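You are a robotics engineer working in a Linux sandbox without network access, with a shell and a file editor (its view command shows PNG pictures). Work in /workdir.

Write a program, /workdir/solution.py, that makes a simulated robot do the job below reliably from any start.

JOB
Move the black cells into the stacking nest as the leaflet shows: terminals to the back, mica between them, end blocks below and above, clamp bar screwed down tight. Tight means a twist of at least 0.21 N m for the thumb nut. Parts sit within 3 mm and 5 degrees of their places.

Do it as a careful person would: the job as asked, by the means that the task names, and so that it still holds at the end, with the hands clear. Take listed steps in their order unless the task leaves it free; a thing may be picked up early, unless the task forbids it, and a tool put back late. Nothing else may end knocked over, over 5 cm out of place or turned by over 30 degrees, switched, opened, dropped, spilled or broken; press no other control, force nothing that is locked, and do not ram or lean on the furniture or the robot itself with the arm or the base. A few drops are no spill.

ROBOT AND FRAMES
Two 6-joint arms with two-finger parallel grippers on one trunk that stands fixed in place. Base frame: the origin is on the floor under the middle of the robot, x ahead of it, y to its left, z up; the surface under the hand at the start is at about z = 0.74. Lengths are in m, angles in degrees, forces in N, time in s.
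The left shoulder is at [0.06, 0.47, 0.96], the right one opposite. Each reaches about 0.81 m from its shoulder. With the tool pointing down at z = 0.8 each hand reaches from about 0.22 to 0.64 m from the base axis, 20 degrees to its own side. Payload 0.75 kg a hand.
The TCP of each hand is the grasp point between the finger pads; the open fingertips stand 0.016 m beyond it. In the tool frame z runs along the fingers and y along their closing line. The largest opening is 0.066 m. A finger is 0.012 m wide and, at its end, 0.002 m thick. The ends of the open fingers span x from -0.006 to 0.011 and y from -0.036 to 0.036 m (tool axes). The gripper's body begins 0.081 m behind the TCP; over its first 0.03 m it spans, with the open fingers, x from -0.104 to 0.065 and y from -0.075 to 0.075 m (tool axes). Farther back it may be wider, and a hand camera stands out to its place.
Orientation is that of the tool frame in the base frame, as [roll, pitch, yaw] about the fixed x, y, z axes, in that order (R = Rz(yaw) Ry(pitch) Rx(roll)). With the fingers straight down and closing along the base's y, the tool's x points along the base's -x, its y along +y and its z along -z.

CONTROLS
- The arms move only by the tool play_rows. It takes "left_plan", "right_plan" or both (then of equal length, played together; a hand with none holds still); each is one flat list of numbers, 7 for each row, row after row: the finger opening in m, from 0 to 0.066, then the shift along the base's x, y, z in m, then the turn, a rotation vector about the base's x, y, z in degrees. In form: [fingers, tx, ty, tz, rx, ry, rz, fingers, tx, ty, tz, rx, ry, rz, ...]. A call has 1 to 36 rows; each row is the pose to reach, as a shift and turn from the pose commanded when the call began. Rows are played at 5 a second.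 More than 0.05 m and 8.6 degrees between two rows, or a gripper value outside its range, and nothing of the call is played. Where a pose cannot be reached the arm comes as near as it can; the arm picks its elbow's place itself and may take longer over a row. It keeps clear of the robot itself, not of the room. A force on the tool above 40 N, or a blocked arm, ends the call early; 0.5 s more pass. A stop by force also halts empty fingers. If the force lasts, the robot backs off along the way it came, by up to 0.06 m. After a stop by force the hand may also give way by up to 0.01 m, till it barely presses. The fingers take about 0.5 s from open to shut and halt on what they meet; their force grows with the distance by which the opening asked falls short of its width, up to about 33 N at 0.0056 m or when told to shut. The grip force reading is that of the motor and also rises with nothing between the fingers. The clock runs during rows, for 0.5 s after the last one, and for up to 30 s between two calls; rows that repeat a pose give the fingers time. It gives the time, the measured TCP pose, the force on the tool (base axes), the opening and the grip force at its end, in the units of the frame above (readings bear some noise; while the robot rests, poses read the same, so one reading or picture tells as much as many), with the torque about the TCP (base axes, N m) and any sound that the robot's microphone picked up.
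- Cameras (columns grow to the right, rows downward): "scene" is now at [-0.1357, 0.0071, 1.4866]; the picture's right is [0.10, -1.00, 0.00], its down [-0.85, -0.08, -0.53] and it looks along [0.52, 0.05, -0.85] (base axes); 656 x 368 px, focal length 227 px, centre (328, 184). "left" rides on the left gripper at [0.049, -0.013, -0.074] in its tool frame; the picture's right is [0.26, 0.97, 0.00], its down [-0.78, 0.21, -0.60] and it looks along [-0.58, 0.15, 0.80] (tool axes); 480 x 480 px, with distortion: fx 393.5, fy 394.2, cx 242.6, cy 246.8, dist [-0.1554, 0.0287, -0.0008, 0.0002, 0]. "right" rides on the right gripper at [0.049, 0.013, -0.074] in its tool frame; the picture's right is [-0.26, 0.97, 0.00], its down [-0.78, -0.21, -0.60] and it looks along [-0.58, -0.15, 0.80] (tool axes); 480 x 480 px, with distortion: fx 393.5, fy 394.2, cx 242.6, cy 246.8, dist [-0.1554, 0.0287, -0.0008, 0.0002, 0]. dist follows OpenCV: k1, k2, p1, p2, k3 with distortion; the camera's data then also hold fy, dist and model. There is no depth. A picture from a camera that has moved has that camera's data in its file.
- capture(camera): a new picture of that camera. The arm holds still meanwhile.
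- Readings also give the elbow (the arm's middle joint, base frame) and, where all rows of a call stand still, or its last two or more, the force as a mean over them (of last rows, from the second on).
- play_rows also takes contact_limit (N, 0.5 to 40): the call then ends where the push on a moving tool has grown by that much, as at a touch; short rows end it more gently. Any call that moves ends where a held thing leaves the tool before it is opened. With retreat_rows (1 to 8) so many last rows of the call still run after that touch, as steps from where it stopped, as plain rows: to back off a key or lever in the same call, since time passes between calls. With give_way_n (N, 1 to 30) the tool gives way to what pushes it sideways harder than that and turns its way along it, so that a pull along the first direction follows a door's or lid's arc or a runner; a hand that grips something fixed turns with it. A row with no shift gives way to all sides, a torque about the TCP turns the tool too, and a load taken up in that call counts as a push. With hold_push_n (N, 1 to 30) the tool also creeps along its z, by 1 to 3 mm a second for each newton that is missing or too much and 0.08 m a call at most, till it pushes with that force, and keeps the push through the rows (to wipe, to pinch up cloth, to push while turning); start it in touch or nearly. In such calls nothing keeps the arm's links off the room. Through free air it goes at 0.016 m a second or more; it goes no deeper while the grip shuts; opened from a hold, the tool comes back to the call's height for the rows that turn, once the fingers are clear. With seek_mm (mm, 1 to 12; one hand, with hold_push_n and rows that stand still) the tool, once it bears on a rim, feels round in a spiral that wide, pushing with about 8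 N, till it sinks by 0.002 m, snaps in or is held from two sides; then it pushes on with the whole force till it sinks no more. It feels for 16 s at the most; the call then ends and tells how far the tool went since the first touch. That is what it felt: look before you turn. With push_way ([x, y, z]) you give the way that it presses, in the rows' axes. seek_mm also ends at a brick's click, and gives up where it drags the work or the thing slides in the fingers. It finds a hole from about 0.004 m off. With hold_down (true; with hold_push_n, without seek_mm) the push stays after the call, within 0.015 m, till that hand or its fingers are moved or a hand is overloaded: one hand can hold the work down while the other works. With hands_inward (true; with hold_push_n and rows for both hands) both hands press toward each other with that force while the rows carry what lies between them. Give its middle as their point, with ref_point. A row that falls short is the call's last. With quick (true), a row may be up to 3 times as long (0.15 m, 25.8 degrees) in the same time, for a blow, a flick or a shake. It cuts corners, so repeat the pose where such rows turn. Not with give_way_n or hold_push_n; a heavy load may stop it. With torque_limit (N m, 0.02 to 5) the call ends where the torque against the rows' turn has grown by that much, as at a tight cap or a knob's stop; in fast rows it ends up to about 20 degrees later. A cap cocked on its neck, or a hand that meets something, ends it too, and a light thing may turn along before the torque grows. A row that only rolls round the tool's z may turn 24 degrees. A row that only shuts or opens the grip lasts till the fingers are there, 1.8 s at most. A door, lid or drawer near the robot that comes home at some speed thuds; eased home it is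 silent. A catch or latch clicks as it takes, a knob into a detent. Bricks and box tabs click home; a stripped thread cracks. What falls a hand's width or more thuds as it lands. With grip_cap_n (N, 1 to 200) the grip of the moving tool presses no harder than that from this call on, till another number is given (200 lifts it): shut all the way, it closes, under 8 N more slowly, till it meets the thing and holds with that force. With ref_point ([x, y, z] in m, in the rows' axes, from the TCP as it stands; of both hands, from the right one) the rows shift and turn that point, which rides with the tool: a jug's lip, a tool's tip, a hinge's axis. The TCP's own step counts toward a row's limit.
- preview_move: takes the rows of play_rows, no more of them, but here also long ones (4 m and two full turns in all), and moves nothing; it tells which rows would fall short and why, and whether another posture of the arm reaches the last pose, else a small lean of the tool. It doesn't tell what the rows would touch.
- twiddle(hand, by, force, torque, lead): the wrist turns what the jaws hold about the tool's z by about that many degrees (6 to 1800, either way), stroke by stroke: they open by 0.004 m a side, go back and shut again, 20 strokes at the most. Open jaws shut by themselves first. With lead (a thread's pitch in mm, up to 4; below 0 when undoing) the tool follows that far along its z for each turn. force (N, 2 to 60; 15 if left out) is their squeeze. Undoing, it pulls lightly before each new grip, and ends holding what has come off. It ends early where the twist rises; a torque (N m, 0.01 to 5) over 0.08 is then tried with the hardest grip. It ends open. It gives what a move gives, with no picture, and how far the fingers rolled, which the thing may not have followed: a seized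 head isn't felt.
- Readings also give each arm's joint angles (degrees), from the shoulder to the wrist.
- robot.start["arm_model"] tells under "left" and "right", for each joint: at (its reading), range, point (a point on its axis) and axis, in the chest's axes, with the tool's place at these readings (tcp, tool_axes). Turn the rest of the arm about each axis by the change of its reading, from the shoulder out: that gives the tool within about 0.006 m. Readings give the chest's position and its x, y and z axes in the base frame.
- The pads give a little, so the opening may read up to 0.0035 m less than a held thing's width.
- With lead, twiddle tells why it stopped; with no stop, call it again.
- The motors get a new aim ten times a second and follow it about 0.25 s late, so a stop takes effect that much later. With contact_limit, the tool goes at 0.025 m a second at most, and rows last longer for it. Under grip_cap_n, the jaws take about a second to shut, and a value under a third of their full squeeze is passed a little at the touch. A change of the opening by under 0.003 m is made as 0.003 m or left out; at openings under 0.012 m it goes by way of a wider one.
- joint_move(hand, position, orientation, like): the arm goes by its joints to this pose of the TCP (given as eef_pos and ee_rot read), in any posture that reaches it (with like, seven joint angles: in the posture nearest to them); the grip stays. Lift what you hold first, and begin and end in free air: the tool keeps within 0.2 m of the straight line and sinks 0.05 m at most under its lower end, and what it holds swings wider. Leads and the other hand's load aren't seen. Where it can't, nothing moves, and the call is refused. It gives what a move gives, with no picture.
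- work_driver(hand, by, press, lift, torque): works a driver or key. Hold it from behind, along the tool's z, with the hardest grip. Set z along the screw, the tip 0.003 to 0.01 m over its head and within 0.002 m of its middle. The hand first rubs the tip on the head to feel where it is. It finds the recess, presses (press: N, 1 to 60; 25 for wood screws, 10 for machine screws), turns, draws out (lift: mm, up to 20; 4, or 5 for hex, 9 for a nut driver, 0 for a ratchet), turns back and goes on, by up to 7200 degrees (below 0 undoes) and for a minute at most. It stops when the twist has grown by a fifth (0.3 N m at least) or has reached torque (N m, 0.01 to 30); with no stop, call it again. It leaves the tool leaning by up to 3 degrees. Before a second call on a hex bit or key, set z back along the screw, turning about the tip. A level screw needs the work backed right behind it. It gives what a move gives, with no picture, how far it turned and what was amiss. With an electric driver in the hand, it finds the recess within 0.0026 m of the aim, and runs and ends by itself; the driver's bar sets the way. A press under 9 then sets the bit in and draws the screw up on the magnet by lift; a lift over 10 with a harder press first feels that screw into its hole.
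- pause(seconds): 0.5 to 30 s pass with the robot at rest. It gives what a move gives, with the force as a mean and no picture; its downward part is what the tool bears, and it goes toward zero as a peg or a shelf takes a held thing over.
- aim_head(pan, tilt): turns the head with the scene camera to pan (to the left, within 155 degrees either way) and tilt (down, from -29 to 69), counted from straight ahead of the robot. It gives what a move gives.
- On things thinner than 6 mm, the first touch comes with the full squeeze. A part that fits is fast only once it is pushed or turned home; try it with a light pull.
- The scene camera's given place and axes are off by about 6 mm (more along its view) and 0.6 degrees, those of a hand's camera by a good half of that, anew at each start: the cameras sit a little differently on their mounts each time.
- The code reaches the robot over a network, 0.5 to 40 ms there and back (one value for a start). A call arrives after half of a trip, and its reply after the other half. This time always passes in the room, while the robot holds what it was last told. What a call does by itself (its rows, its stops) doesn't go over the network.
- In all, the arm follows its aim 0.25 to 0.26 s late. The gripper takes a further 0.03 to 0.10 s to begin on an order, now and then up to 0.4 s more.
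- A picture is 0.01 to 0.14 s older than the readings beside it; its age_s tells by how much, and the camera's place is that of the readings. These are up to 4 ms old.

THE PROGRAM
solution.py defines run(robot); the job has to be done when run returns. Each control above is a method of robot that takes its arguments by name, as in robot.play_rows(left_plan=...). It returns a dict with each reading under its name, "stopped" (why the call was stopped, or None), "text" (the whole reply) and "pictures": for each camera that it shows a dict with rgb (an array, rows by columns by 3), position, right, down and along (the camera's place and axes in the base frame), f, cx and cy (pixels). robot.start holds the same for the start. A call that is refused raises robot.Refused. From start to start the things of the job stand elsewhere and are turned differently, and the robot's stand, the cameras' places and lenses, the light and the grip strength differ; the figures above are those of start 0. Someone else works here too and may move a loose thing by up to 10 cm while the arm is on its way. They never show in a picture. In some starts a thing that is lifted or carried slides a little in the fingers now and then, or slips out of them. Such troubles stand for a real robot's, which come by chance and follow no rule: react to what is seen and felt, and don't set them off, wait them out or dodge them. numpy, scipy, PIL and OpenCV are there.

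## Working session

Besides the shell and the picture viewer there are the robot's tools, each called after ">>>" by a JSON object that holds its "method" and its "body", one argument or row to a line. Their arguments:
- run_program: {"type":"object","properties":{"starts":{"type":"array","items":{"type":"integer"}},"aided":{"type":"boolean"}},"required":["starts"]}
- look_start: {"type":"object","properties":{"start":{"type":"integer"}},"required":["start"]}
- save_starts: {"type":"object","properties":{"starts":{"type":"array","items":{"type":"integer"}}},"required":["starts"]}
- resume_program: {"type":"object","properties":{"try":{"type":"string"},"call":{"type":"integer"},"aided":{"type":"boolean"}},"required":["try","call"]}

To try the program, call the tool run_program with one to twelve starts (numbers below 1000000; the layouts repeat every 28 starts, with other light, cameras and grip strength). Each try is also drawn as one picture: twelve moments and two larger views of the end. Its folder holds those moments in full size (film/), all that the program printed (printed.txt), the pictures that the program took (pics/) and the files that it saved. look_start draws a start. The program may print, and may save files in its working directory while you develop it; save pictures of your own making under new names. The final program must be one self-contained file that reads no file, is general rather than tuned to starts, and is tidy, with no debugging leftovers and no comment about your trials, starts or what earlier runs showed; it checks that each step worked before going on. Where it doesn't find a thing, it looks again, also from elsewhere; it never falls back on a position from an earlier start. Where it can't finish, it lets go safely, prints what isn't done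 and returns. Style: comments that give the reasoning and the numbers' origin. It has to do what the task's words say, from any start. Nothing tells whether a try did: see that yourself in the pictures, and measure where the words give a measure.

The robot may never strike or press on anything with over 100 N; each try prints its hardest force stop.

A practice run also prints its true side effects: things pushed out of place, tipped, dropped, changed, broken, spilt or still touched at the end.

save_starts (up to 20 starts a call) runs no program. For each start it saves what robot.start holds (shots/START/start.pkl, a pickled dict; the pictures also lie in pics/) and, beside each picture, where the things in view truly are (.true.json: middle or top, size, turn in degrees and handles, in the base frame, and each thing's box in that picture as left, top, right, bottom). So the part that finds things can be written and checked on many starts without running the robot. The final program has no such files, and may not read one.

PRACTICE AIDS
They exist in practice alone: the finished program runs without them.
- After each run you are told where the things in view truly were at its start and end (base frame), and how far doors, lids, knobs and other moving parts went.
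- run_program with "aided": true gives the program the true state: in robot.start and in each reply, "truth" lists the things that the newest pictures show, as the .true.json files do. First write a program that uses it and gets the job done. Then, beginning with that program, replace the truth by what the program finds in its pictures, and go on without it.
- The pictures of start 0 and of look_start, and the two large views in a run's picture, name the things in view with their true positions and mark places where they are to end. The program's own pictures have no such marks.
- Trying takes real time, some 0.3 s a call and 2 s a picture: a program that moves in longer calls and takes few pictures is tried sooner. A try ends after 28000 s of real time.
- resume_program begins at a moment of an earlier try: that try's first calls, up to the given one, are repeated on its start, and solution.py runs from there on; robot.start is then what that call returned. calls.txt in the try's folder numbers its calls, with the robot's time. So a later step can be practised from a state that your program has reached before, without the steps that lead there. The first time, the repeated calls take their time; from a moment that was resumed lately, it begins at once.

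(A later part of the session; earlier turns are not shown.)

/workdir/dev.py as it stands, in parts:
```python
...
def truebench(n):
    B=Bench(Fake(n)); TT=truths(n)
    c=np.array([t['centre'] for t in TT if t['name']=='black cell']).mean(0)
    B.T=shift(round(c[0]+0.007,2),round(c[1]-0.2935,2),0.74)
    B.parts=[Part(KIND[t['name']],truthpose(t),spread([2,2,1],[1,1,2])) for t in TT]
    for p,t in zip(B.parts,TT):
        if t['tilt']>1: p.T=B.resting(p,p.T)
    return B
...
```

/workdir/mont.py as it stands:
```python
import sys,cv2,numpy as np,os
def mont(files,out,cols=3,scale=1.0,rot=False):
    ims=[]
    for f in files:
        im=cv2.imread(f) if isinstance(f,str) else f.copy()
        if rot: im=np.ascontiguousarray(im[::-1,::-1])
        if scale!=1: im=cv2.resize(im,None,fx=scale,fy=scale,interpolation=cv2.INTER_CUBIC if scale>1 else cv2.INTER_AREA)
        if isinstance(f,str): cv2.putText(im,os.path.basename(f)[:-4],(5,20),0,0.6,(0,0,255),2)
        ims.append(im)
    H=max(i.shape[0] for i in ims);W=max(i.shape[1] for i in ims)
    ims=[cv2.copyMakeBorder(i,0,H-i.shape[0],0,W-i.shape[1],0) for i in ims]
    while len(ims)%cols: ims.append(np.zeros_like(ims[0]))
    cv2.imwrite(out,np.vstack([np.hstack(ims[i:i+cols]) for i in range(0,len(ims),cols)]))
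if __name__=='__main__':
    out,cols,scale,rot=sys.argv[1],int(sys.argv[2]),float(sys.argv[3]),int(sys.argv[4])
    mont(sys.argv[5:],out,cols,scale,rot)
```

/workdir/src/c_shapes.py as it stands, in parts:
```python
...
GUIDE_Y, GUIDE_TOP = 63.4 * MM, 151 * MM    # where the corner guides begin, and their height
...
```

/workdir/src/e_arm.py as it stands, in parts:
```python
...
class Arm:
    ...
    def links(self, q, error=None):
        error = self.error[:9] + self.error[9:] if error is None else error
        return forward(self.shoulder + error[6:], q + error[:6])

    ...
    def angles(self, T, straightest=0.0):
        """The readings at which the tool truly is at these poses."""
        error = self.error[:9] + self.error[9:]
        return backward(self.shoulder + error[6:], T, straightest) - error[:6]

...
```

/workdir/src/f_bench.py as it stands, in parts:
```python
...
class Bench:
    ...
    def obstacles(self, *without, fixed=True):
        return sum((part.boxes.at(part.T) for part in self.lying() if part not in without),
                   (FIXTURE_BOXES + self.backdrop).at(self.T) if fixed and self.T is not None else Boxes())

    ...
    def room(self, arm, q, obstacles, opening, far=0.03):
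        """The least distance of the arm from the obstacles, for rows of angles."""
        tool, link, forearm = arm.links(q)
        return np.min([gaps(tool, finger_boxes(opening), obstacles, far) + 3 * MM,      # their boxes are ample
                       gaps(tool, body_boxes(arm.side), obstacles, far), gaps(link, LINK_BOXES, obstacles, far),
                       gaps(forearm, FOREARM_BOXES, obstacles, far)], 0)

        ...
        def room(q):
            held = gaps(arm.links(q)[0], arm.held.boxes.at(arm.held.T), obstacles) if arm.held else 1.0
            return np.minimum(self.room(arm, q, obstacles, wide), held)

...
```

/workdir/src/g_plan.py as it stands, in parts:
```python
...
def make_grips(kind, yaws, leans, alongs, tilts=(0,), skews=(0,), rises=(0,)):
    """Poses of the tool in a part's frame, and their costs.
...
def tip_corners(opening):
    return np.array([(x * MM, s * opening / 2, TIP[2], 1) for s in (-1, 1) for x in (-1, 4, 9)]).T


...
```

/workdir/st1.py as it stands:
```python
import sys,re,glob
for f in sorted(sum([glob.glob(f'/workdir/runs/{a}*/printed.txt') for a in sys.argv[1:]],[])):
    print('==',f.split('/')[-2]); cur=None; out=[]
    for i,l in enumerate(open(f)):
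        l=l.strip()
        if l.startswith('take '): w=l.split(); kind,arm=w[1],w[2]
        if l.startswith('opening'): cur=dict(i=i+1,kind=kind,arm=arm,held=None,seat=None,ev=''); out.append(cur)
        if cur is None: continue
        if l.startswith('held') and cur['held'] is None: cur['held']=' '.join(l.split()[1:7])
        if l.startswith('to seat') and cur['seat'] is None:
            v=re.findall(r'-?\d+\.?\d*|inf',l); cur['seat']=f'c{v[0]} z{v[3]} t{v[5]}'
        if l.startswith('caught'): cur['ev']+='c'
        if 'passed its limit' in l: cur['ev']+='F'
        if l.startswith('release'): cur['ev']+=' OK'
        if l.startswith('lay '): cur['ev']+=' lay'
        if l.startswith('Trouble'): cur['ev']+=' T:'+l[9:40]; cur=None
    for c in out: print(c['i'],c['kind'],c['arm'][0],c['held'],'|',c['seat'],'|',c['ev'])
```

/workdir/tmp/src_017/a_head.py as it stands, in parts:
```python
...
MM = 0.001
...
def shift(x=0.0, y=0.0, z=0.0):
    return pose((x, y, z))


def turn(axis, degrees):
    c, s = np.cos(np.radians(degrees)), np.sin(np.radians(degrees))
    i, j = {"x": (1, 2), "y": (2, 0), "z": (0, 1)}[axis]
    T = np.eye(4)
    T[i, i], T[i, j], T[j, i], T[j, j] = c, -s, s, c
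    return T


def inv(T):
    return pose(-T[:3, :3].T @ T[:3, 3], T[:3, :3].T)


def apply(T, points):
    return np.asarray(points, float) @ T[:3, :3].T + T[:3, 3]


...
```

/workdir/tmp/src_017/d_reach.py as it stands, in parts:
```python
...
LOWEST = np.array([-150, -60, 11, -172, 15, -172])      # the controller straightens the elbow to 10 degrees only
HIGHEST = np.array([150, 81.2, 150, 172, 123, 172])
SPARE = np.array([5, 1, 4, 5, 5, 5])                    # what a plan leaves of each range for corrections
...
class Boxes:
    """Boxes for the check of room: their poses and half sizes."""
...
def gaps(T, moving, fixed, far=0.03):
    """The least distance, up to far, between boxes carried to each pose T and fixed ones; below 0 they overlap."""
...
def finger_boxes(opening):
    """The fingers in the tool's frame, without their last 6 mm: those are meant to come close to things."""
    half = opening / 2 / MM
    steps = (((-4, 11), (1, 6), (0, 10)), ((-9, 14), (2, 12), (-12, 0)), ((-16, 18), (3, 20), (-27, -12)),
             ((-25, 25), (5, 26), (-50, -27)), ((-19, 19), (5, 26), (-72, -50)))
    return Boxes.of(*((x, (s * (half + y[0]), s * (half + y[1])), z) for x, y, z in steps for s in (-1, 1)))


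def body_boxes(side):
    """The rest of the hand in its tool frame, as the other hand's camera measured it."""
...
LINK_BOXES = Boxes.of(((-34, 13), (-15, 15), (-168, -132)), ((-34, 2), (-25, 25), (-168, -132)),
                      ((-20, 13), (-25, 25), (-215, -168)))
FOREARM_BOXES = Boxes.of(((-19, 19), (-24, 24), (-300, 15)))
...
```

```bash
cd /workdir && cat > ex20.py <<'EOF'
from dev import *
B=truebench(1); arm=B.arms[1]
B.parts=[]
obst=B.obstacles()
print(B.T[:3,3])
leans=np.arange(0,61,3); al=np.arange(-70,71,5)
for yaw in (0,180):
  for tilt in (0,-4,-8,-12,-18,-25):
    for elb in (13,20):
        best=[]
        sg=1 if yaw==0 else -1
        res={}
        for sl in (1,-1):
            G,_=make_grips('cell',[yaw],sl*leans,al)
            low=np.full(len(G),np.inf); ok=np.ones(len(G),bool)
            for z in np.arange(170,26,-3):
                T=B.T@shift(z=z*MM)@turn('y',tilt)@G
                q=arm.angles(T)
                good=((q>LOWEST+[5,1,elb-11,5,5,5])&(q<HIGHEST-SPARE)).all(1)&ok
                idx=np.flatnonzero(good)
                if len(idx):
                    r=B.room(arm,q[idx],obst,0.062,far=10*MM); good[idx]=r>3*MM
                ends=(inv(B.T)@T@tip_corners(0.052))[:,1]
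                good&=abs(ends).max(1)<GUIDE_Y-3*MM
                ok=good; low[ok]=z
            res[sl]=low.reshape(len(leans),len(al))
        for sl,low in res.items():
            m=low.min()
            if np.isfinite(m):
                ii=np.argwhere(low<=m+3)
                print('yaw',yaw,'tilt',tilt,'elb',elb,'sl',sl,'lowest z',m,'n',len(ii),'lean',leans[ii[:,0]].min(),leans[ii[:,0]].max(),'al',al[ii[:,1]].min(),al[ii[:,1]].max(),flush=True)
EOF
time python3 ex20.py
```

```text
[ 0.5 -0.   0.7]
yaw 0 tilt 0 elb 13 sl -1 lowest z 107.0 n 3 lean 33 39 al 5 20
yaw 0 tilt 0 elb 20 sl -1 lowest z 116.0 n 5 lean 36 42 al 5 25
yaw 0 tilt -4 elb 13 sl -1 lowest z 98.0 n 3 lean 27 33 al -5 15
yaw 0 tilt -4 elb 20 sl -1 lowest z 104.0 n 2 lean 30 33 al 0 10
yaw 0 tilt -8 elb 13 sl -1 lowest z 95.0 n 5 lean 21 27 al -10 10
yaw 0 tilt -8 elb 20 sl -1 lowest z 98.0 n 7 lean 24 33 al -10 15
yaw 0 tilt -12 elb 13 sl -1 lowest z 89.0 n 4 lean 15 18 al -15 -5
yaw 0 tilt -12 elb 20 sl -1 lowest z 92.0 n 1 lean 18 18 al -15 -15
yaw 0 tilt -18 elb 13 sl 1 lowest z 119.0 n 1 lean 0 0 al -50 -50
yaw 0 tilt -18 elb 13 sl -1 lowest z 83.0 n 2 lean 6 15 al -25 5
yaw 0 tilt -18 elb 20 sl 1 lowest z 152.0 n 1 lean 0 0 al -55 -55
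yaw 0 tilt -18 elb 20 sl -1 lowest z 89.0 n 9 lean 9 18 al -25 10
yaw 0 tilt -25 elb 13 sl 1 lowest z 80.0 n 3 lean 0 3 al -35 -25
yaw 0 tilt -25 elb 13 sl -1 lowest z 47.0 n 3 lean 6 9 al -5 0
yaw 0 tilt -25 elb 20 sl 1 lowest z 80.0 n 1 lean 0 0 al -30 -30
yaw 0 tilt -25 elb 20 sl -1 lowest z 50.0 n 1 lean 9 9 al 0 0
yaw 180 tilt 0 elb 13 sl 1 lowest z 86.0 n 1 lean 51 51 al 55 55
yaw 180 tilt 0 elb 20 sl 1 lowest z 98.0 n 1 lean 54 54 al 55 55
yaw 180 tilt -4 elb 13 sl 1 lowest z 62.0 n 1 lean 45 45 al 55 55
yaw 180 tilt -4 elb 20 sl 1 lowest z 74.0 n 1 lean 48 48 al 55 55
yaw 180 tilt -8 elb 13 sl 1 lowest z 44.0 n 1 lean 42 42 al 55 55
yaw 180 tilt -8 elb 20 sl 1 lowest z 59.0 n 1 lean 45 45 al 55 55
yaw 180 tilt -12 elb 13 sl 1 lowest z 35.0 n 1 lean 36 36 al 50 50
yaw 180 tilt -12 elb 20 sl 1 lowest z 47.0 n 1 lean 39 39 al 50 50
yaw 180 tilt -18 elb 13 sl 1 lowest z 38.0 n 7 lean 27 36 al 40 55
yaw 180 tilt -18 elb 13 sl -1 lowest z 152.0 n 1 lean 0 0 al -55 -55
yaw 180 tilt -18 elb 20 sl 1 lowest z 38.0 n 5 lean 30 36 al 45 55
yaw 180 tilt -25 elb 13 sl 1 lowest z 38.0 n 20 lean 15 36 al 25 55
yaw 180 tilt -25 elb 13 sl -1 lowest z 77.0 n 2 lean 0 0 al -40 -35
yaw 180 tilt -25 elb 20 sl 1 lowest z 41.0 n 15 lean 21 36 al 35 55
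yaw 180 tilt -25 elb 20 sl -1 lowest z 77.0 n 1 lean 0 0 al -40 -40
real	0m4.111s
user	0m3.839s
sys	0m0.188s
```

```bash
cd /workdir && cat > ex21.py <<'EOF'
from dev import *
B=truebench(1); arm=B.arms[1]
B.parts=[]
obst=B.obstacles()
def detail(T):
    q=arm.angles(T); tool,link,fore=arm.links(q); out=[]
    for name,P,bx in (('fing',tool,finger_boxes(0.062)),('body',tool,body_boxes(arm.side)),('link',link,LINK_BOXES),('fore',fore,FOREARM_BOXES)):
        for i in range(len(bx.T)):
            for j in range(len(obst.T)):
                g=gaps(P,Boxes(bx.T[i],bx.half[i]),Boxes(obst.T[j],obst.half[j]))[0]*1000+(3 if name=='fing' else 0)
                if g<6: out.append(f'{name}{i}@{(apply(inv(B.T),obst.T[j][:3,3])*1000).round().astype(int).tolist()}:{g:.0f}')
    return q[0].round(0),out
for lean,al in ((36,15),(39,25),(42,34),(45,42),(48,50),(51,55)):
  for z in (70,55,41):
    G,_=make_grips('cell',[180],[lean],[al])
    print(lean,al,z,*detail(B.T@shift(z=z*MM)@G[0]))
EOF
time python3 ex21.py
```

```text
36 15 70 [ 38.  76.  23.  32.  61. -64.] ['body0@[-33, -72, 87]:0', 'body0@[33, -72, 87]:0', 'body2@[-22, -77, 87]:-4', 'body2@[0, -97, 84]:4', 'body4@[-33, -72, 87]:1', 'body4@[-22, -77, 87]:-8', 'body4@[0, -97, 84]:-3']
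36 15 55 [ 38.  78.  24.  33.  59. -65.] ['body0@[-33, -72, 87]:0', 'body0@[33, -72, 87]:0', 'body1@[-22, -77, 87]:4', 'body1@[22, -77, 87]:4', 'body2@[-22, -77, 87]:-4', 'body2@[0, -97, 84]:4', 'body4@[-33, -72, 87]:1', 'body4@[-22, -77, 87]:-8', 'body4@[0, -97, 84]:-3', 'link0@[0, -97, 158]:2', 'link1@[0, -97, 158]:3']
36 15 41 [ 38.  79.  24.  33.  58. -65.] ['body0@[-33, -72, 87]:0', 'body0@[33, -72, 87]:0', 'body1@[-22, -77, 87]:1', 'body1@[22, -77, 87]:1', 'body2@[-22, -77, 87]:-4', 'body2@[0, -97, 84]:4', 'body4@[-33, -72, 87]:1', 'body4@[-22, -77, 87]:-8', 'body4@[0, -97, 84]:-3', 'link0@[33, -72, 87]:5', 'link0@[22, -77, 87]:2', 'link0@[0, -97, 84]:5', 'link0@[0, -97, 158]:-5', 'link1@[33, -72, 87]:-0', 'link1@[22, -77, 87]:-0', 'link1@[0, -97, 84]:1', 'link1@[0, -97, 158]:-0']
39 25 70 [ 38.  77.  23.  36.  59. -65.] ['body0@[-33, -72, 87]:6', 'body0@[33, -72, 87]:6', 'body2@[-22, -77, 87]:-3', 'body4@[-33, -72, 87]:1', 'body4@[-22, -77, 87]:-9', 'body4@[0, -97, 84]:5']
39 25 55 [ 38.  78.  23.  36.  58. -66.] ['body0@[-33, -72, 87]:6', 'body0@[33, -72, 87]:6', 'body1@[-22, -77, 87]:5', 'body1@[22, -77, 87]:5', 'body2@[-22, -77, 87]:-3', 'body4@[-33, -72, 87]:1', 'body4@[-22, -77, 87]:-9', 'body4@[0, -97, 84]:5', 'link0@[0, -97, 158]:2', 'link1@[22, -77, 87]:4', 'link1@[0, -97, 158]:2']
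39 25 41 [ 38.  80.  23.  37.  57. -67.] ['body0@[-33, -72, 87]:6', 'body0@[33, -72, 87]:6', 'body1@[-22, -77, 87]:1', 'body1@[22, -77, 87]:1', 'body2@[-22, -77, 87]:-3', 'body4@[-33, -72, 87]:1', 'body4@[-22, -77, 87]:-9', 'body4@[0, -97, 84]:5', 'link0@[-22, -77, 87]:6', 'link0@[33, -72, 87]:0', 'link0@[22, -77, 87]:0', 'link0@[0, -97, 84]:5', 'link0@[0, -97, 158]:-6', 'link1@[33, -72, 87]:-6', 'link1@[22, -77, 87]:-7', 'link1@[0, -97, 84]:0', 'link1@[0, -97, 158]:-1', 'link2@[0, -97, 158]:0']
42 34 70 [ 38.  78.  23.  39.  57. -68.] ['body2@[-22, -77, 87]:4', 'body4@[-33, -72, 87]:1', 'body4@[-22, -77, 87]:-2', 'link1@[0, -97, 158]:5']
42 34 55 [ 38.  79.  23.  40.  56. -69.] ['body1@[-22, -77, 87]:4', 'body1@[22, -77, 87]:4', 'body2@[-22, -77, 87]:4', 'body4@[-33, -72, 87]:1', 'body4@[-22, -77, 87]:-2', 'link0@[0, -97, 158]:0', 'link1@[33, -72, 87]:1', 'link1@[22, -77, 87]:-1', 'link1@[0, -97, 158]:1', 'link2@[0, -97, 158]:4']
42 34 41 [ 38.  81.  23.  40.  55. -70.] ['body1@[-22, -77, 87]:1', 'body1@[22, -77, 87]:1', 'body2@[-22, -77, 87]:4', 'body4@[-33, -72, 87]:1', 'body4@[-22, -77, 87]:-2', 'link0@[-22, -77, 87]:5', 'link0@[33, -72, 87]:-5', 'link0@[22, -77, 87]:-1', 'link0@[0, -97, 84]:4', 'link0@[0, -97, 158]:-6', 'link1@[33, -72, 87]:-12', 'link1@[22, -77, 87]:-11', 'link1@[0, -97, 84]:-1', 'link1@[0, -97, 158]:-2', 'link2@[0, -97, 158]:-6', 'fore0@[0, -97, 158]:3']
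45 42 70 [ 38.  78.  23.  43.  56. -70.] ['body4@[-33, -72, 87]:1', 'body4@[-22, -77, 87]:5', 'link1@[0, -97, 158]:3']
45 42 55 [ 38.  80.  23.  43.  55. -71.] ['body1@[-22, -77, 87]:3', 'body1@[22, -77, 87]:3', 'body4@[-33, -72, 87]:1', 'body4@[-22, -77, 87]:5', 'link0@[33, -72, 87]:2', 'link0@[22, -77, 87]:5', 'link0@[0, -97, 158]:-2', 'link1@[33, -72, 87]:-5', 'link1@[22, -77, 87]:-5', 'link1@[0, -97, 84]:5', 'link1@[0, -97, 158]:-1', 'link2@[0, -97, 158]:-2']
45 42 41 [ 38.  82.  23.  44.  54. -72.] ['body1@[-22, -77, 87]:3', 'body1@[22, -77, 87]:3', 'body4@[-33, -72, 87]:1', 'body4@[-22, -77, 87]:5', 'link0@[-22, -77, 87]:4', 'link0@[33, -72, 87]:-9', 'link0@[22, -77, 87]:-4', 'link0@[0, -97, 84]:2', 'link0@[0, -97, 158]:-4', 'link1@[33, -72, 87]:-13', 'link1@[22, -77, 87]:-14', 'link1@[0, -97, 84]:-4', 'link1@[0, -97, 158]:-2', 'link2@[0, -97, 84]:5', 'link2@[0, -97, 158]:-12', 'fore0@[0, -97, 158]:-4']
48 50 70 [ 38.  79.  23.  47.  54. -73.] ['body4@[-33, -72, 87]:1', 'link0@[0, -97, 158]:4', 'link1@[33, -72, 87]:3', 'link1@[22, -77, 87]:3', 'link1@[0, -97, 158]:1', 'link2@[0, -97, 158]:1']
48 50 55 [ 38.  81.  23.  47.  53. -74.] ['body4@[-33, -72, 87]:1', 'link0@[33, -72, 87]:-2', 'link0@[22, -77, 87]:2', 'link0@[0, -97, 158]:-2', 'link1@[33, -72, 87]:-11', 'link1@[22, -77, 87]:-8', 'link1@[0, -97, 84]:2', 'link1@[0, -97, 158]:-2', 'link2@[0, -97, 158]:-9', 'fore0@[0, -97, 158]:-0']
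48 50 41 [ 38.  83.  22.  48.  53. -75.] ['body4@[-33, -72, 87]:1', 'link0@[-22, -77, 87]:4', 'link0@[33, -72, 87]:-10', 'link0@[22, -77, 87]:-8', 'link0@[0, -97, 84]:-1', 'link0@[0, -97, 158]:-2', 'link1@[33, -72, 87]:-12', 'link1@[22, -77, 87]:-18', 'link1@[0, -97, 84]:-5', 'link1@[0, -97, 158]:-2', 'link2@[0, -97, 84]:-3', 'link2@[0, -97, 158]:-17', 'fore0@[0, -97, 84]:6', 'fore0@[0, -97, 158]:-10']
51 55 70 [ 37.  79.  24.  51.  52. -76.] ['body4@[-33, -72, 87]:4', 'link0@[33, -72, 87]:4', 'link0@[0, -97, 158]:-1', 'link1@[33, -72, 87]:-4', 'link1@[22, -77, 87]:-2', 'link1@[0, -97, 158]:-2', 'link2@[0, -97, 158]:-4', 'fore0@[0, -97, 158]:4']
51 55 55 [ 37.  81.  24.  52.  52. -78.] ['body4@[-33, -72, 87]:4', 'link0@[-22, -77, 87]:5', 'link0@[33, -72, 87]:-8', 'link0@[22, -77, 87]:-4', 'link0@[0, -97, 84]:4', 'link0@[0, -97, 158]:-2', 'link1@[33, -72, 87]:-12', 'link1@[22, -77, 87]:-14', 'link1@[0, -97, 84]:-4', 'link1@[0, -97, 158]:-3', 'link2@[0, -97, 84]:4', 'link2@[0, -97, 158]:-13', 'fore0@[0, -97, 158]:-6']
51 55 41 [ 37.  83.  23.  52.  51. -78.] ['body4@[-33, -72, 87]:4', 'link0@[-22, -77, 87]:2', 'link0@[33, -72, 87]:-9', 'link0@[22, -77, 87]:-15', 'link0@[0, -97, 84]:-6', 'link0@[0, -97, 158]:-1', 'link1@[33, -72, 87]:-11', 'link1@[22, -77, 87]:-22', 'link1@[0, -97, 84]:-8', 'link1@[0, -97, 158]:-1', 'link2@[0, -97, 84]:-9', 'link2@[0, -97, 158]:-18', 'fore0@[0, -97, 84]:-2', 'fore0@[0, -97, 158]:-12']
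real	0m1.513s
user	0m1.642s
sys	0m0.054s
```

```bash
cd /workdir && f=runs/022_start45/printed.txt; n=$(grep -n " c115 " $f | head -1 | cut -d: -f1); sed -n "$n,+22p" $f | cut -c1-210; echo ......; n=$(grep -n " c337 " $f | head -1 | cut -d: -f1); sed -n "$n,+45p" $f | cut -c1-210
```

```text
......sed: -e expression #1, char 1: unknown command: ','
sed: -e expression #1, char 1: unknown command: ','
```

```bash
cd /workdir && f=runs/022_start45/printed.txt; grep -n "to seat \[3" $f | head; n=$(grep -n "to seat \[3" $f | sed -n 1p | cut -d: -f1); sed -n "$n,+24p" $f | cut -c1-210; echo ......; n=$(grep -n "to seat \[3" $f | sed -n 2p | cut -d: -f1); sed -n "$n,+45p" $f | cut -c1-210
```

```text
118:    to seat [3.7] [0.0, 0.0, 34.4, 0.0, 12.0, 180.0]
340:    to seat [3.8] [0.0, 0.0, 47.4, -0.0, -12.0, -0.0]
804:    to seat [3.7] [0.0, 0.0, 47.4, -0.0, -12.0, -0.0]
1068:    to seat [3.7] [0.0, 0.0, 47.4, -0.0, -12.0, -0.0]
1104:    to seat [3.7] [0.0, 0.0, 47.4, -0.0, -12.0, -0.0]
    to seat [3.7] [0.0, 0.0, 34.4, 0.0, 12.0, 180.0]
  look20 c66 right fix 74/82 d=[ 0.3 -0.4 -1.7 -0.2 -0.2  0.3] | 55/57 d=[ 0.   0.   0.1  0.  -0.1  0.1]
    held lean31.6 tilt-0.1 yaw-0.9 x-0.0 al-46.3 d-2.2 at [-0.1, -0.0, 175.9, -0.2, 12.5, -180.0] 0.0517
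  look21 c70 right fix 63/67 d=[-0.  -0.1 -0.1  0.   0.   0. ] | 59/92 d=[ 0.1  0.1  0.1  0.  -0.2  0.1]
    held lean31.4 tilt-0.1 yaw-0.8 x-0.0 al-46.3 d-2.2 at [-1.4, 1.4, 172.5, -0.4, 12.1, -179.7] 0.0517
  look22 c74 right fix 75/86 d=[ 0.2 -0.1  0.5 -0.  -0.  -0. ] | 67/102 d=[ 0.1 -0.  -0.2  0.1  0.2 -0.1]
    held lean31.7 tilt-0.2 yaw-0.9 x-0.0 al-46.5 d-2.2 at [-1.2, -0.9, 166.6, 0.5, 12.1, -179.8] 0.0517
      lower [ 0.6  1.6  4.9  0.5 -0.4  0.5] F[6.8, 7.8, 1.3] T[-0.16, 0.08, 0.09] 
      lower [ 0.9  1.7  0.8  0.3 -0.7  0.6] F[10.6, 10.1, 2.3] T[-0.16, 0.12, 0.25] 
  look23 c77 right fix 109/121 d=[ 0.3  0.2  0.1  0.   0.  -0.1] | 68/101 d=[-1.6  0.  -2.  -0.2  3.3  0.1]
    held lean35.0 tilt0.0 yaw-1.0 x-0.1 al-46.5 d-2.1 at [0.1, 2.7, 140.8, 2.9, 12.5, -179.6] 0.0517
    entered [ 6.8 14. ] [ 0.1  2.7  3.4 -2.8 -0.5 -0.2]
      lower [ 0.7  1.3 71.1  0.  -1.9  2. ] F[2.9, 1.9, 2.4] T[-0.32, 0.2, 0.64] 
      lower [ 0.6 -0.5 30.3 -0.4 -1.6  2.2] F[0.7, -1.2, 4.0] T[-0.38, 0.31, 0.75] 
      lower [ 0.6 -0.5  4.4 -0.1 -1.4  1.9] F[2.1, 1.1, 2.2] T[-0.24, 0.28, 0.76] 
      lower [ 0.9  0.5  3.6 -0.1 -1.2  1.4] F[-3.6, -5.6, 6.0] T[-0.01, 0.3, 0.61] 
      lower [ 1.   0.7  3.2 -0.1 -0.9  1. ] F[-6.4, -8.2, 5.7] T[0.04, 0.2, 0.53] 
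      lower [ 0.9  0.8  2.3  0.3 -0.7  0.6] F[5.2, 3.5, 8.3] T[-0.09, 0.43, 0.65] 
    release [1.0, 1.2, 39.0, 3.0, 12.3, -179.4] F[5.2, 3.5, 8.3] T[-0.09, 0.43, 0.65]  room [7.4] [ 44.   76.7  27.8  20.2  44.5 -62.1]
  look24 c86 right fix 330/373 d=[ 0.3 -0.6 -0.   0.  -0.2 -0.1] | 27/29 d=[-0.   0.6 -1.1  0.2  0.1  0.2]
    rests [-0.0, 0.6, 26.9, -0.2, -0.1, -179.8] 0.79
CHECKPOINT 1 call 87 t=77.6,188.7 cpu=51
  look25 c90 left fix 63/74 d=[-0.1 -1.   1.3 -0.6  0.1  0.5] | 174/201 d=[ 2.   0.1 -0.3  0.2 -0.7 -0.1]
    take cell left lean30.0 tilt0.0 yaw0.0 x0.0 al-42.0 d-4.0 off [ 2.   2.5 30.9  0.7  3.6  0.5]
  look26 c94 left fix 51/55 d=[ 0.2 -0.1 -0.3  0.   0.1  0.1] | 193/219 d=[ 0.5  0.1  0.2 -0.1 -0.4 -0. ]
......
    to seat [3.8] [0.0, 0.0, 47.4, -0.0, -12.0, -0.0]
  look74 c263 left fix 90/104 d=[-3.   0.5 -0.8  0.1  0.3 -0. ] | 191/219 d=[ 0.7 -0.2 -0.2  0.4 -0.8 -0.4]
    held lean30.6 tilt0.1 yaw0.3 x1.5 al-42.9 d-4.7 at [-6.0, 2.0, 161.9, 0.5, -9.9, -0.2] 0.0555
  look75 c267 left fix 143/160 d=[-0.1  0.3  0.5 -0.1 -0.1  0. ] | 148/175 d=[-0.   0.1  0.3  0.  -0.2  0.1]
    held lean30.4 tilt0.2 yaw0.4 x1.5 al-42.7 d-4.6 at [-2.5, 2.0, 168.9, -0.2, -11.4, -0.1] 0.0555
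  look76 c271 left fix 137/154 d=[-0.8  0.2 -0.5  0.1  0.  -0.1] | 149/182 d=[ 0. -0.  0.  0. -0.  0.]
    held lean30.4 tilt0.2 yaw0.4 x1.5 al-42.7 d-4.6 at [-1.2, 1.5, 166.8, 0.2, -11.5, -0.4] 0.0555
      lower [-0.7 -1.4  5.4 -0.3 -0.4 -0.1] F[11.1, -11.0, -0.3] T[0.09, 0.03, -0.04] 
      lower [-0.5 -1.2  3.6 -0.7 -0.4 -0.2] F[-1.9, 1.9, 1.9] T[-0.21, -0.02, -0.1] 
      lower [-0.1 -1.4  3.5 -0.3 -0.1 -0.2] F[-8.5, 7.6, 2.6] T[-0.34, 0.03, -0.1] 
      lower [-0.5 -1.3  3.8 -0.1 -0.5 -0.1] F[5.5, -6.1, -2.8] T[-0.34, 0.11, -0.18] 
      lower [ 0.  -1.3  3.1 -0.5 -0.1 -0.1] F[-6.9, 6.3, 3.3] T[-0.23, 0.02, -0.21] 
      lower [ 0.1 -1.4  2.8 -0.5 -0.1 -0.2] F[-9.2, 8.9, 4.6] T[-0.27, 0.1, -0.17] 
  look77 c278 left fix 153/173 d=[ 0.2 -0.4  1.3 -0.1 -0.2 -0.1] | 151/180 d=[-1.2  0.  -1.6  0.1  2.7 -0. ]
    held lean33.1 tilt0.0 yaw0.4 x1.5 al-42.8 d-4.6 at [0.5, -2.0, 143.7, 2.0, -12.0, -0.2] 0.0555
    entered [ 6.2 14. ] [ 0.5 -2.   5.2  2.   0.   0.2]
      lower [ 1.7 -4.5 83.4 -1.9 -1.9 -1.3] F[-10.3, 13.8, 26.6] T[0.24, 0.3, -0.44] 
    caught
    STOP F[-2.7, 2.7, -3.9] T[-0.21, 0.13, -0.33] stopped in row 5 (left hand): the force on the tool passed its limit at 40 N (the readings are from after the stop); the commanded pose is now the measured one
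Trouble: the left arm was stopped on its way: stopped in row 5 (left hand): the force on the tool passed its limit at 40 N (the readings are from after the stop); the commanded pose is now the measured one
    STOP F[3.3, -3.1, 2.0] T[0.16, -0.16, 0.35] stopped in row 7 (left hand): the force on the tool passed its limit at 49 N (the readings are from after the stop); the commanded pose is now the measured one
  look78 c286 left fix 171/199 d=[-1.7  1.  -1.7  0.3  0.1 -0.1] | 146/184 d=[-0.1 -2.   4.6 -1.5 -4.3  0.1]
    held lean28.8 tilt1.4 yaw-0.7 x1.4 al-40.1 d-3.8 at [1.2, -2.4, 140.3, -0.6, -12.7, -0.1] 0.0555
    lay cell [-7.0, 207.0, 23.0, 0.0, 0.0, -0.0] [7.]
    STOP F[-2.1, 1.3, -4.9] T[-0.06, -0.33, 0.18] stopped in row 4 (left hand): the force on the tool passed its limit at 40 N (the readings are from after the stop); the commanded pose is now the measured one
Trouble: the left arm was stopped on its way: stopped in row 4 (left hand): the force on the tool passed its limit at 40 N (the readings are from after the stop); the commanded pose is now the measured one
    STOP F[-7.6, 8.4, 0.9] T[0.17, 0.5, 0.64] stopped in row 7 (left hand): the force on the tool passed its limit at 52 N (the readings are from after the stop); the commanded pose is now the measured one
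  look79 c292 left fix 152/169 d=[ 0.   0.4  0.2  0.  -0.   0. ] | 134/173 d=[  3.8  -0.3  13.1   3.  -14.8  -1.1]
    held lean6.0 tilt-3.1 yaw-0.4 x0.0 al-40.1 d-0.5 at [-1.8, 15.7, 156.7, -20.8, -5.5, -0.5] 0.0517
    lay cell [-7.0, 207.0, 23.0, 0.0, 0.0, 180.0] [7.1]
    STOP F[-3.4, 3.0, -0.4] T[0.1, 0.16, -0.1] stopped in row 4 (left hand): the force on the tool passed its limit at 40 N (the readings are from after the stop); the commanded pose is now the measured one
Trouble: the left arm was stopped on its way: stopped in row 4 (left hand): the force on the tool passed its limit at 40 N (the readings are from after the stop); the commanded pose is now the measured one
    STOP F[5.3, -5.2, 2.5] T[0.31, 0.57, -0.34] stopped in row 9 (left hand): the force on the tool passed its limit at 52 N (the readings are from after the stop); the commanded pose is now the measured one
  look80 c298 left fix 154/169 d=[ 0.1  0.1  0.6 -0.1 -0.   0. ] | 132/191 d=[-0.1 -0.2 -1.7  2.1  2.7 -0.2]
    held lean8.6 tilt-5.2 yaw-0.3 x0.3 al-40.3 d-0.4 at [-3.2, 15.6, 152.4, -17.4, -4.1, -3.5] 0.0517
    lay cell [-7.0, 207.0, 23.0, 0.0, 0.0, 180.0] [7.3]
    STOP F[-1.4, 2.2, 1.4] T[0.12, 0.36, -0.06] stopped in row 5 (left hand): the force on the tool passed its limit at 40 N (the readings are from after the stop); the commanded pose is now the measured one
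Trouble: the left arm was stopped on its way: stopped in row 5 (left hand): the force on the tool passed its limit at 40 N (the readings are from after the stop); the commanded pose is now the measured one
  look81 c302 left fix 117/126 d=[-1.1  0.7 -1.6  0.3  0.3  0. ] | 111/181 d=[ -2.8   0.3  16.2   2.1 -18.8   0.5]
    held lean-18.2 tilt-2.2 yaw0.1 x-0.3 al-40.4 d2.9 at [-4.0, 30.5, 164.9, -41.3, -5.4, -4.1] 0.0517
    lay cell [-7.0, 207.0, 23.0, 0.0, 0.0, 180.0] [7.7]
    STOP F[-5.2, 5.5, -1.4] T[0.29, 0.24, 0.01] stopped in row 6 (left hand): the force on the tool passed its limit at 40 N (the readings are from after the stop); the commanded pose is now the measured one
Trouble: the left arm was stopped on its way: stopped in row 6 (left hand): the force on the tool passed its limit at 40 N (the readings are from after the stop); the commanded pose is now the measured one
  look82 c306 left fix 77/86 d=[ 0.1  0.1  0.5 -0.1 -0.1  0.1] | 126/272 d=[-10.3   4.6   2.4 -10.1  -5.9  -3.9]
    held lean-54.6 tilt9.4 yaw5.4 x0.3 al-36.6 d8.7 at [-34.7, 27.9, 159.2, -71.5, -8.5, 3.7] 0.0524
    lay cell [1.6, 158.1, -18.6, -85.8, -6.5, 9.6] [inf]
```

```bash
cd /workdir && cp -r src tmp/src_022 && python3 st1.py 022_start51 2>&1 | cut -c1-260 | tail -12; f=runs/022_start51/printed.txt; grep -n "Trouble\|STOP" $f | cut -c1-200 | head -20
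```

```text
507 cell r lean-18.1 tilt-1.0 yaw-179.6 x-0.6 al-1.3 d-3.5 | c3.6 z82.0 t0.0 |  lay
525 cell r lean9.1 tilt-0.2 yaw179.5 x1.5 al29.4 d-4.4 | c0. z59.0 t0.0 |  OK
553 mica r lean2.9 tilt0.2 yaw0.0 x0.1 al-17.1 d-3.7 | c0. z70.1 t0.0 |  OK
576 cell l lean-0.0 tilt0.9 yaw0.1 x-0.7 al0.4 d-4.0 | cinf z75.0 t0.0 |  lay
592 cell r lean-9.0 tilt-0.5 yaw-0.1 x0.1 al-10.7 d-4.3 | c0.1 z76.0 t0.0 |  OK
618 mica r lean0.1 tilt-0.0 yaw-0.2 x0.1 al-1.0 d-3.8 | c0. z86.8 t0.0 |  OK
642 cell l lean-3.0 tilt1.2 yaw-0.0 x-0.7 al2.3 d-4.2 | cinf z92.0 t0.0 |  lay
658 cell r lean-14.9 tilt-0.4 yaw0.3 x-0.0 al1.5 d-4.4 | c0. z93.0 t0.0 |  OK
680 mica r lean-0.3 tilt-0.2 yaw-0.1 x0.1 al1.8 d-4.6 | c0. z104.7 t0.0 |  OK
704 cell l lean-0.4 tilt2.1 yaw-0.3 x-0.7 al1.9 d-2.5 | cinf z109.0 t0.0 |  lay
722 cell r lean-15.2 tilt-0.8 yaw-0.0 x0.0 al1.1 d-4.1 | c0. z110.0 t0.0 |  OK
744 mica r lean12.0 tilt0.1 yaw-0.0 x0.1 al-0.8 d-3.9 | c0. z122.0 t0.0 |  OK T:no cell is within reach
112:Trouble: the fingers didn't get down beside the nut
113:    STOP F[-3.0, -1.5, -2.7] T[0.0, 0.1, -0.04] stopped in row 32 (right hand): the arm was blocked; the commanded pose is now the measured one
114:Trouble: the right arm was stopped on its way: stopped in row 32 (right hand): the arm was blocked; the commanded pose is now the measured one
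212:    STOP F[-4.8, -5.9, 5.7] T[0.21, -0.09, 0.15] stopped in row 6 (right hand): the force on the tool passed its limit at 47 N (the readings are from after the stop); the commanded pose is now the
213:Trouble: the right arm was stopped on its way: stopped in row 6 (right hand): the force on the tool passed its limit at 47 N (the readings are from after the stop); the commanded pose is now the m
336:Trouble: the fingers didn't get the cell
765:Trouble: no cell is within reach
814:Trouble: a cell isn't where it was
815:Trouble: row 2 steps farther than a row can; nothing moved
859:Trouble: row 24 steps farther than a row can; nothing moved
912:Trouble: row 24 steps farther than a row can; nothing moved
965:Trouble: row 24 steps farther than a row can; nothing moved
1017:Trouble: row 24 steps farther than a row can; nothing moved
1070:Trouble: row 24 steps farther than a row can; nothing moved
1123:Trouble: row 24 steps farther than a row can; nothing moved
1175:Trouble: row 24 steps farther than a row can; nothing moved
1226:Trouble: row 24 steps farther than a row can; nothing moved
1278:Trouble: row 24 steps farther than a row can; nothing moved
1332:Trouble: row 24 steps farther than a row can; nothing moved
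1385:Trouble: row 24 steps farther than a row can; nothing moved
```

```bash
cd /workdir && for s in 54 28 38 43 40; do python3 st1.py 022_start$s 2>&1 | cut -c1-150; done
```

```text
== 022_start54
83 nut l lean32.9 tilt-0.4 yaw0.2 x-0.1 al1.6 d-1.7 | None |  lay
101 block l lean-25.3 tilt0.4 yaw-179.9 x-0.2 al14.6 d-5.4 | cinf z28.0 t0.0 |  lay
119 block l lean26.0 tilt0.3 yaw-0.0 x-0.0 al-42.2 d-5.7 | c1. z31.1 t0.0 |  OK
145 cell l lean26.8 tilt-0.0 yaw0.1 x1.7 al-42.0 d-5.9 | c0.3 z43.1 t0.0 |  OK
170 mica r lean39.9 tilt0.8 yaw179.9 x-0.2 al-0.7 d-3.4 | cinf z49.5 t0.0 |  lay
187 mica l lean20.6 tilt-0.6 yaw0.6 x0.0 al-40.7 d-5.5 | c0.5 z58.4 t-4.0 |  OK
210 cell l lean-5.5 tilt1.0 yaw-179.5 x-0.0 al18.3 d-5.0 | c1.2 z66.0 t0.0 |  OK
233 mica r lean14.5 tilt0.2 yaw-178.4 x-0.1 al-62.0 d-3.2 | cinf z66.5 t0.0 |  lay
249 mica l lean-3.2 tilt-0.2 yaw-179.9 x0.1 al17.1 d-3.6 | c0.7 z71.6 t-4.0 |  OK
272 cell l lean-9.3 tilt0.4 yaw-179.7 x-0.1 al10.6 d-5.7 | c0.5 z76.0 t0.0 |  OK
296 mica r lean-27.1 tilt0.1 yaw-178.8 x-0.1 al30.9 d-5.6 | cinf z83.5 t0.0 |  lay
312 mica l lean-15.2 tilt-0.2 yaw-0.1 x-0.1 al-4.4 d-4.5 | c0. z88.9 t0.0 |  OK
334 cell l lean-19.1 tilt1.6 yaw-180.0 x0.0 al-1.5 d-5.5 | c0. z93.9 t0.0 |  OK
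357 mica r lean-3.3 tilt0.4 yaw1.1 x0.1 al-61.5 d-3.0 | cinf z100.5 t0.0 |  lay
373 mica l lean-20.7 tilt0.2 yaw-179.8 x0.1 al-5.4 d-5.7 | c0. z107.6 t0.0 |  OK
396 cell l lean-22.0 tilt3.4 yaw-179.8 x0.3 al-0.9 d-5.1 | c0. z111.5 t0.0 |  OK
418 mica r lean-0.2 tilt0.6 yaw-179.9 x-0.1 al0.5 d-3.8 | cinf z117.5 t0.0 |  lay
436 mica l lean-33.2 tilt0.2 yaw-180.0 x0.1 al-12.7 d-5.5 | c0. z125.3 t0.0 |  OK
463 cell l lean21.0 tilt2.2 yaw0.3 x-0.7 al-5.8 d-6.6 | c0.1 z129.4 t0.0 |  OK
489 block r lean49.9 tilt0.2 yaw-6.1 x-0.0 al31.6 d-6.8 | c6.4 z155.0 t0.0 |  lay
507 block l lean-17.8 tilt-0.2 yaw0.5 x0.1 al-5.0 d-4.4 | c0. z140.0 t0.0 |  OK
530 bar l lean-24.3 tilt0.1 yaw179.9 x-0.0 al-12.2 d-2.2 | c0. z152.0 t0.0 | c OK
560 nut l lean1.1 tilt0.3 yaw-0.1 x-0.1 al0.6 d-0.6 | c0. z175.5 t0.0 |  OK
613 nut r lean-30.7 tilt-0.1 yaw-0.3 x0.0 al0.7 d1.2 | c0. z175.5 t0.0 | c OK
== 022_start28
84 block r lean-5.5 tilt-0.5 yaw0.0 x-0.0 al-17.1 d-3.9 | cinf z28.0 t0.0 |  lay
104 block l lean26.1 tilt-0.3 yaw179.8 x-0.0 al41.4 d-5.1 | c0.8 z30.5 t0.0 |  OK
128 cell l lean20.4 tilt-1.3 yaw1.0 x1.9 al-42.5 d-5.6 | c0.6 z49.0 t0.0 |  OK
151 mica r lean0.1 tilt-0.3 yaw0.5 x0.1 al-24.3 d-3.5 | cinf z49.5 t0.0 |  lay
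170 mica l lean20.8 tilt-0.4 yaw-179.9 x0.1 al39.5 d-4.2 | c0. z55.2 t0.0 |  OK
195 cell l lean20.5 tilt-2.5 yaw0.8 x2.1 al-41.5 d-5.8 | c0.1 z60.7 t0.0 |  OK
218 mica r lean0.3 tilt-0.1 yaw0.3 x0.1 al-6.0 d-4.6 | cinf z66.5 t0.0 |  lay
237 mica l lean-3.0 tilt0.1 yaw0.1 x-0.1 al-11.8 d-5.5 | c0.2 z71.8 t0.0 |  OK
260 cell l lean-6.8 tilt1.4 yaw179.9 x0.1 al10.6 d-4.6 | c0. z76.0 t0.0 |  OK
283 mica r lean-0.4 tilt-0.8 yaw-180.0 x-0.0 al1.2 d-2.4 | cinf z83.5 t0.0 |  lay
301 mica l lean-8.9 tilt-0.3 yaw-179.8 x0.1 al5.6 d-4.7 | c0. z88.6 t0.0 |  OK
323 cell l lean-11.9 tilt0.6 yaw180.0 x-0.1 al5.5 d-4.3 | c0. z93.0 t0.0 |  OK
345 mica r lean-29.8 tilt-0.1 yaw-0.3 x0.1 al12.2 d-4.9 | c0.7 z109.2 t-4.0 |  OK
371 cell l lean-15.6 tilt1.5 yaw-179.9 x0.2 al0.0 d-2.9 | c0. z110.0 t0.0 |  OK
393 mica r lean-35.9 tilt-0.2 yaw-0.3 x0.2 al12.3 d-3.3 | c0. z123.3 t0.0 |  OK
415 cell l lean15.5 tilt1.1 yaw0.1 x-0.7 al4.6 d-5.1 | c0. z127.0 t0.0 |  OK
439 block r lean-35.8 tilt-1.4 yaw-179.9 x-0.1 al0.5 d-5.2 | c0. z142.7 t0.0 |  OK
464 bar l lean-15.0 tilt0.0 yaw179.9 x-0.3 al0.4 d-3.4 | c0. z152.0 t0.0 | cccc lay
552 bar l lean-15.1 tilt-0.2 yaw-0.1 x-0.1 al-6.5 d-2.2 | c0. z152.0 t0.0 |  OK
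583 nut l lean0.9 tilt0.5 yaw0.1 x-0.1 al2.9 d0.1 | c0. z175.5 t0.0 |  OK
646 nut r lean-12.5 tilt-0.4 yaw-0.2 x0.1 al0.1 d-1.1 | c0. z175.5 t0.0 |  OK
== 022_start38
79 nut r lean-11.8 tilt-0.0 yaw0.1 x-0.0 al-1.8 d-0.6 | None |  lay
95 block r lean26.5 tilt-0.0 yaw1.1 x0.1 al-42.6 d-3.3 | c0.8 z29.0 t0.0 |  OK
124 cell r lean24.0 tilt1.8 yaw179.2 x2.1 al42.9 d-6.6 | c0.2 z44.5 t0.0 |  OK
149 mica r lean15.0 tilt-1.1 yaw0.2 x0.1 al-35.8 d-4.0 | c0. z54.8 t0.0 |  OK
172 cell l lean-15.8 tilt2.7 yaw0.1 x-0.8 al-6.6 d-6.0 | cinf z58.0 t0.0 |  lay
192 cell r lean9.4 tilt0.2 yaw179.7 x1.5 al30.9 d-4.1 | c0. z59.0 t0.0 |  OK
218 mica r lean3.3 tilt0.3 yaw-0.1 x0.1 al-19.6 d-3.6 | c0. z70.0 t0.0 |  OK
241 cell l lean-14.7 tilt-0.1 yaw-0.3 x-0.7 al-5.8 d-7.3 | cinf z75.0 t0.0 |  lay
262 cell r lean0.2 tilt2.3 yaw0.2 x-0.5 al-12.8 d-5.3 | c0. z76.0 t0.0 |  OK
290 mica r lean0.1 tilt0.1 yaw0.1 x0.1 al0.9 d-5.5 | c0. z88.6 t0.0 |  OK
312 cell l lean-5.2 tilt-0.7 yaw-0.2 x-0.5 al-1.1 d-6.4 | cinf z92.0 t0.0 |  lay
329 cell r lean-8.2 tilt-0.4 yaw-0.0 x0.0 al-1.2 d-6.0 | c0. z93.0 t0.0 |  OK
351 mica r lean-0.0 tilt0.1 yaw-0.2 x0.1 al1.5 d-4.6 | c0. z104.7 t0.0 |  OK
375 cell l lean-35.9 tilt0.2 yaw-179.7 x-0.1 al7.6 d-5.1 | cinf z109.0 t0.0 |  lay
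391 cell r lean-7.9 tilt0.3 yaw-0.0 x-0.0 al-1.9 d-5.5 | c0. z110.0 t0.0 |  OK
413 mica r lean0.3 tilt-0.0 yaw-0.2 x0.1 al-0.4 d-2.7 | c0. z119.8 t0.0 |  OK
435 cell l lean0.3 tilt0.9 yaw-0.1 x-0.9 al1.3 d-7.2 | cinf z126.0 t0.0 |  lay
457 cell r lean-8.9 tilt-0.3 yaw0.1 x0.1 al1.5 d-3.5 | c0. z127.0 t0.0 |  OK
480 block r lean-0.6 tilt-0.1 yaw-0.3 x-0.0 al0.9 d-3.9 | c0. z140.0 t0.0 |  OK
502 bar r lean-1.0 tilt0.1 yaw-0.1 x0.3 al0.4 d-0.2 | c0. z152.0 t0.0 |  OK
528 nut r lean-13.8 tilt-1.6 yaw-0.1 x0.0 al1.7 d-0.5 | c0. z175.5 t0.0 |  OK
585 nut r lean1.3 tilt-0.4 yaw-0.2 x0.2 al0.9 d0.3 | c0. z175.5 t0.0 |  OK
== 022_start43
77 nut l lean34.2 tilt-0.2 yaw-0.7 x-0.2 al-2.6 d2.4 | None |  lay
93 block r lean-5.0 tilt0.2 yaw-179.8 x-0.1 al0.2 d-3.9 | cinf z28.0 t0.0 |  lay
111 block l lean26.3 tilt0.1 yaw-180.0 x0.1 al43.4 d-4.9 | c1.2 z30.2 t0.0 |  OK
135 cell l lean21.1 tilt-1.3 yaw1.4 x1.8 al-37.7 d-4.6 | c0.4 z45.0 t0.0 |  OK
158 mica r lean-2.9 tilt0.1 yaw-0.3 x0.1 al-6.0 d-4.5 | cinf z49.5 t0.0 |  lay
174 mica l lean21.4 tilt1.0 yaw-0.4 x-0.2 al-42.2 d-3.6 | c0.4 z55.8 t-4.0 |  OK
200 cell l lean-3.2 tilt0.5 yaw179.3 x0.1 al22.4 d-4.9 | c0.9 z66.0 t0.0 |  OK
225 mica r lean-2.9 tilt-0.2 yaw-179.8 x-0.1 al5.6 d-5.7 | cinf z66.5 t0.0 |  lay
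243 mica l lean-3.0 tilt0.8 yaw-0.2 x-0.2 al-11.9 d-3.1 | c0.7 z69.7 t0.0 |  OK
266 cell l lean-9.2 tilt0.8 yaw180.0 x0.1 al11.2 d-3.3 | c0. z76.0 t0.0 |  OK
291 mica r lean0.2 tilt0.2 yaw-0.4 x0.1 al24.2 d-4.0 | cinf z83.5 t0.0 |  lay
309 mica l lean-12.3 tilt0.7 yaw-179.7 x0.3 al5.9 d-3.7 | c0. z88.1 t0.0 |  OK
333 cell l lean-15.2 tilt1.5 yaw-179.8 x0.1 al-0.2 d-5.3 | c0. z93.3 t0.0 |  OK
355 mica r lean-29.7 tilt0.1 yaw-0.3 x0.2 al11.1 d-4.5 | c0.9 z110.5 t-8.0 |  OK
377 cell l lean-18.4 tilt0.5 yaw-179.9 x0.1 al1.7 d-4.2 | c0. z110.0 t0.0 |  OK
399 mica r lean-36.0 tilt0.1 yaw-179.8 x-0.2 al-11.8 d-3.6 | c0.1 z123.5 t0.0 |  OK
421 cell l lean18.3 tilt1.6 yaw0.4 x-0.6 al-0.8 d-3.2 | c0. z127.0 t0.0 |  OK
443 block r lean-40.5 tilt0.3 yaw-4.5 x0.8 al0.4 d3.7 | c0. z140.0 t0.0 | c OK
478 bar l lean-21.2 tilt-0.0 yaw-179.9 x0.3 al-4.6 d-2.3 | c0. z152.0 t0.0 | c OK
518 nut l lean0.4 tilt-0.1 yaw-0.0 x-0.1 al-1.1 d0.6 | c0. z175.5 t0.0 |  OK
576 nut r lean-15.8 tilt-1.0 yaw-0.4 x0.2 al1.0 d-0.0 | c0. z175.5 t0.0 |  OK
== 022_start40
83 nut l lean-6.7 tilt0.1 yaw0.4 x-0.1 al0.4 d1.6 | None |  lay
101 nut l lean-18.6 tilt-0.0 yaw0.6 x0.1 al1.9 d0.7 | None |  lay
119 block l lean26.0 tilt0.1 yaw-1.1 x-0.1 al-44.1 d-3.9 | c1.2 z40.0 t0.0 |  OK
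143 cell l lean21.4 tilt0.2 yaw179.3 x2.1 al42.4 d-5.8 | c0.5 z45.0 t0.0 |  OK
167 mica r lean-2.9 tilt0.6 yaw0.0 x-1.1 al-1.6 d-3.5 | cinf z49.5 t0.0 |  lay
185 mica l lean15.3 tilt-0.6 yaw0.1 x-0.1 al-37.1 d-4.9 | c0. z55.5 t0.0 |  OK
208 cell l lean8.6 tilt-0.8 yaw179.6 x1.8 al30.3 d-4.8 | c0. z59.0 t0.0 |  OK
231 mica r lean-3.2 tilt0.4 yaw-0.4 x-1.0 al1.4 d-3.0 | cinf z66.5 t0.0 |  lay
247 mica l lean3.3 tilt0.8 yaw-0.2 x-0.1 al-18.6 d-3.6 | c0. z70.3 t0.0 |  OK
270 cell l lean0.7 tilt1.3 yaw0.1 x-0.6 al-11.6 d-6.7 | c0. z76.3 t0.0 |  OK
293 mica r lean-2.8 tilt0.4 yaw0.1 x-1.0 al1.1 d-2.8 | cinf z83.5 t0.0 |  lay
311 mica l lean0.1 tilt0.4 yaw0.0 x-0.1 al0.3 d-3.7 | c0. z87.0 t0.0 |  OK
333 cell l lean0.3 tilt1.0 yaw-0.0 x-0.7 al-0.1 d-4.9 | c0. z93.0 t0.0 |  OK
355 mica l lean21.4 tilt-0.5 yaw-0.1 x-0.1 al-7.2 d-4.0 | c0.1 z106.0 t0.0 |  OK
378 cell l lean0.1 tilt0.9 yaw-0.1 x-0.7 al1.0 d-4.6 | c0. z110.0 t0.0 |  OK
402 mica r lean-15.1 tilt-0.4 yaw179.6 x1.0 al11.9 d-3.3 | cinf z117.5 t0.0 |  lay
421 mica l lean0.1 tilt-0.5 yaw-0.1 x-0.1 al-0.4 d-3.3 | c0. z120.5 t0.0 |  OK
445 cell l lean-2.7 tilt1.0 yaw-0.2 x-0.8 al-0.0 d-6.2 | c0. z127.0 t0.0 |  OK
467 block r lean55.3 tilt0.2 yaw152.7 x1.5 al-18.0 d-0.3 | cinf z139.0 t0.0 |  lay
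489 block l lean14.5 tilt0.1 yaw0.0 x-0.0 al12.5 d-4.4 | c0. z140.0 t0.0 |  OK
511 bar l lean0.0 tilt0.4 yaw179.7 x0.2 al-0.6 d-1.7 | c0. z152.0 t0.0 |  OK
533 nut l lean1.0 tilt-0.4 yaw-0.1 x-0.0 al-0.3 d0.2 | c0. z175.5 t0.0 |  OK
592 nut l lean-13.3 tilt-0.2 yaw-0.3 x0.1 al0.5 d0.0 | c0. z175.5 t0.0 |  OK
```

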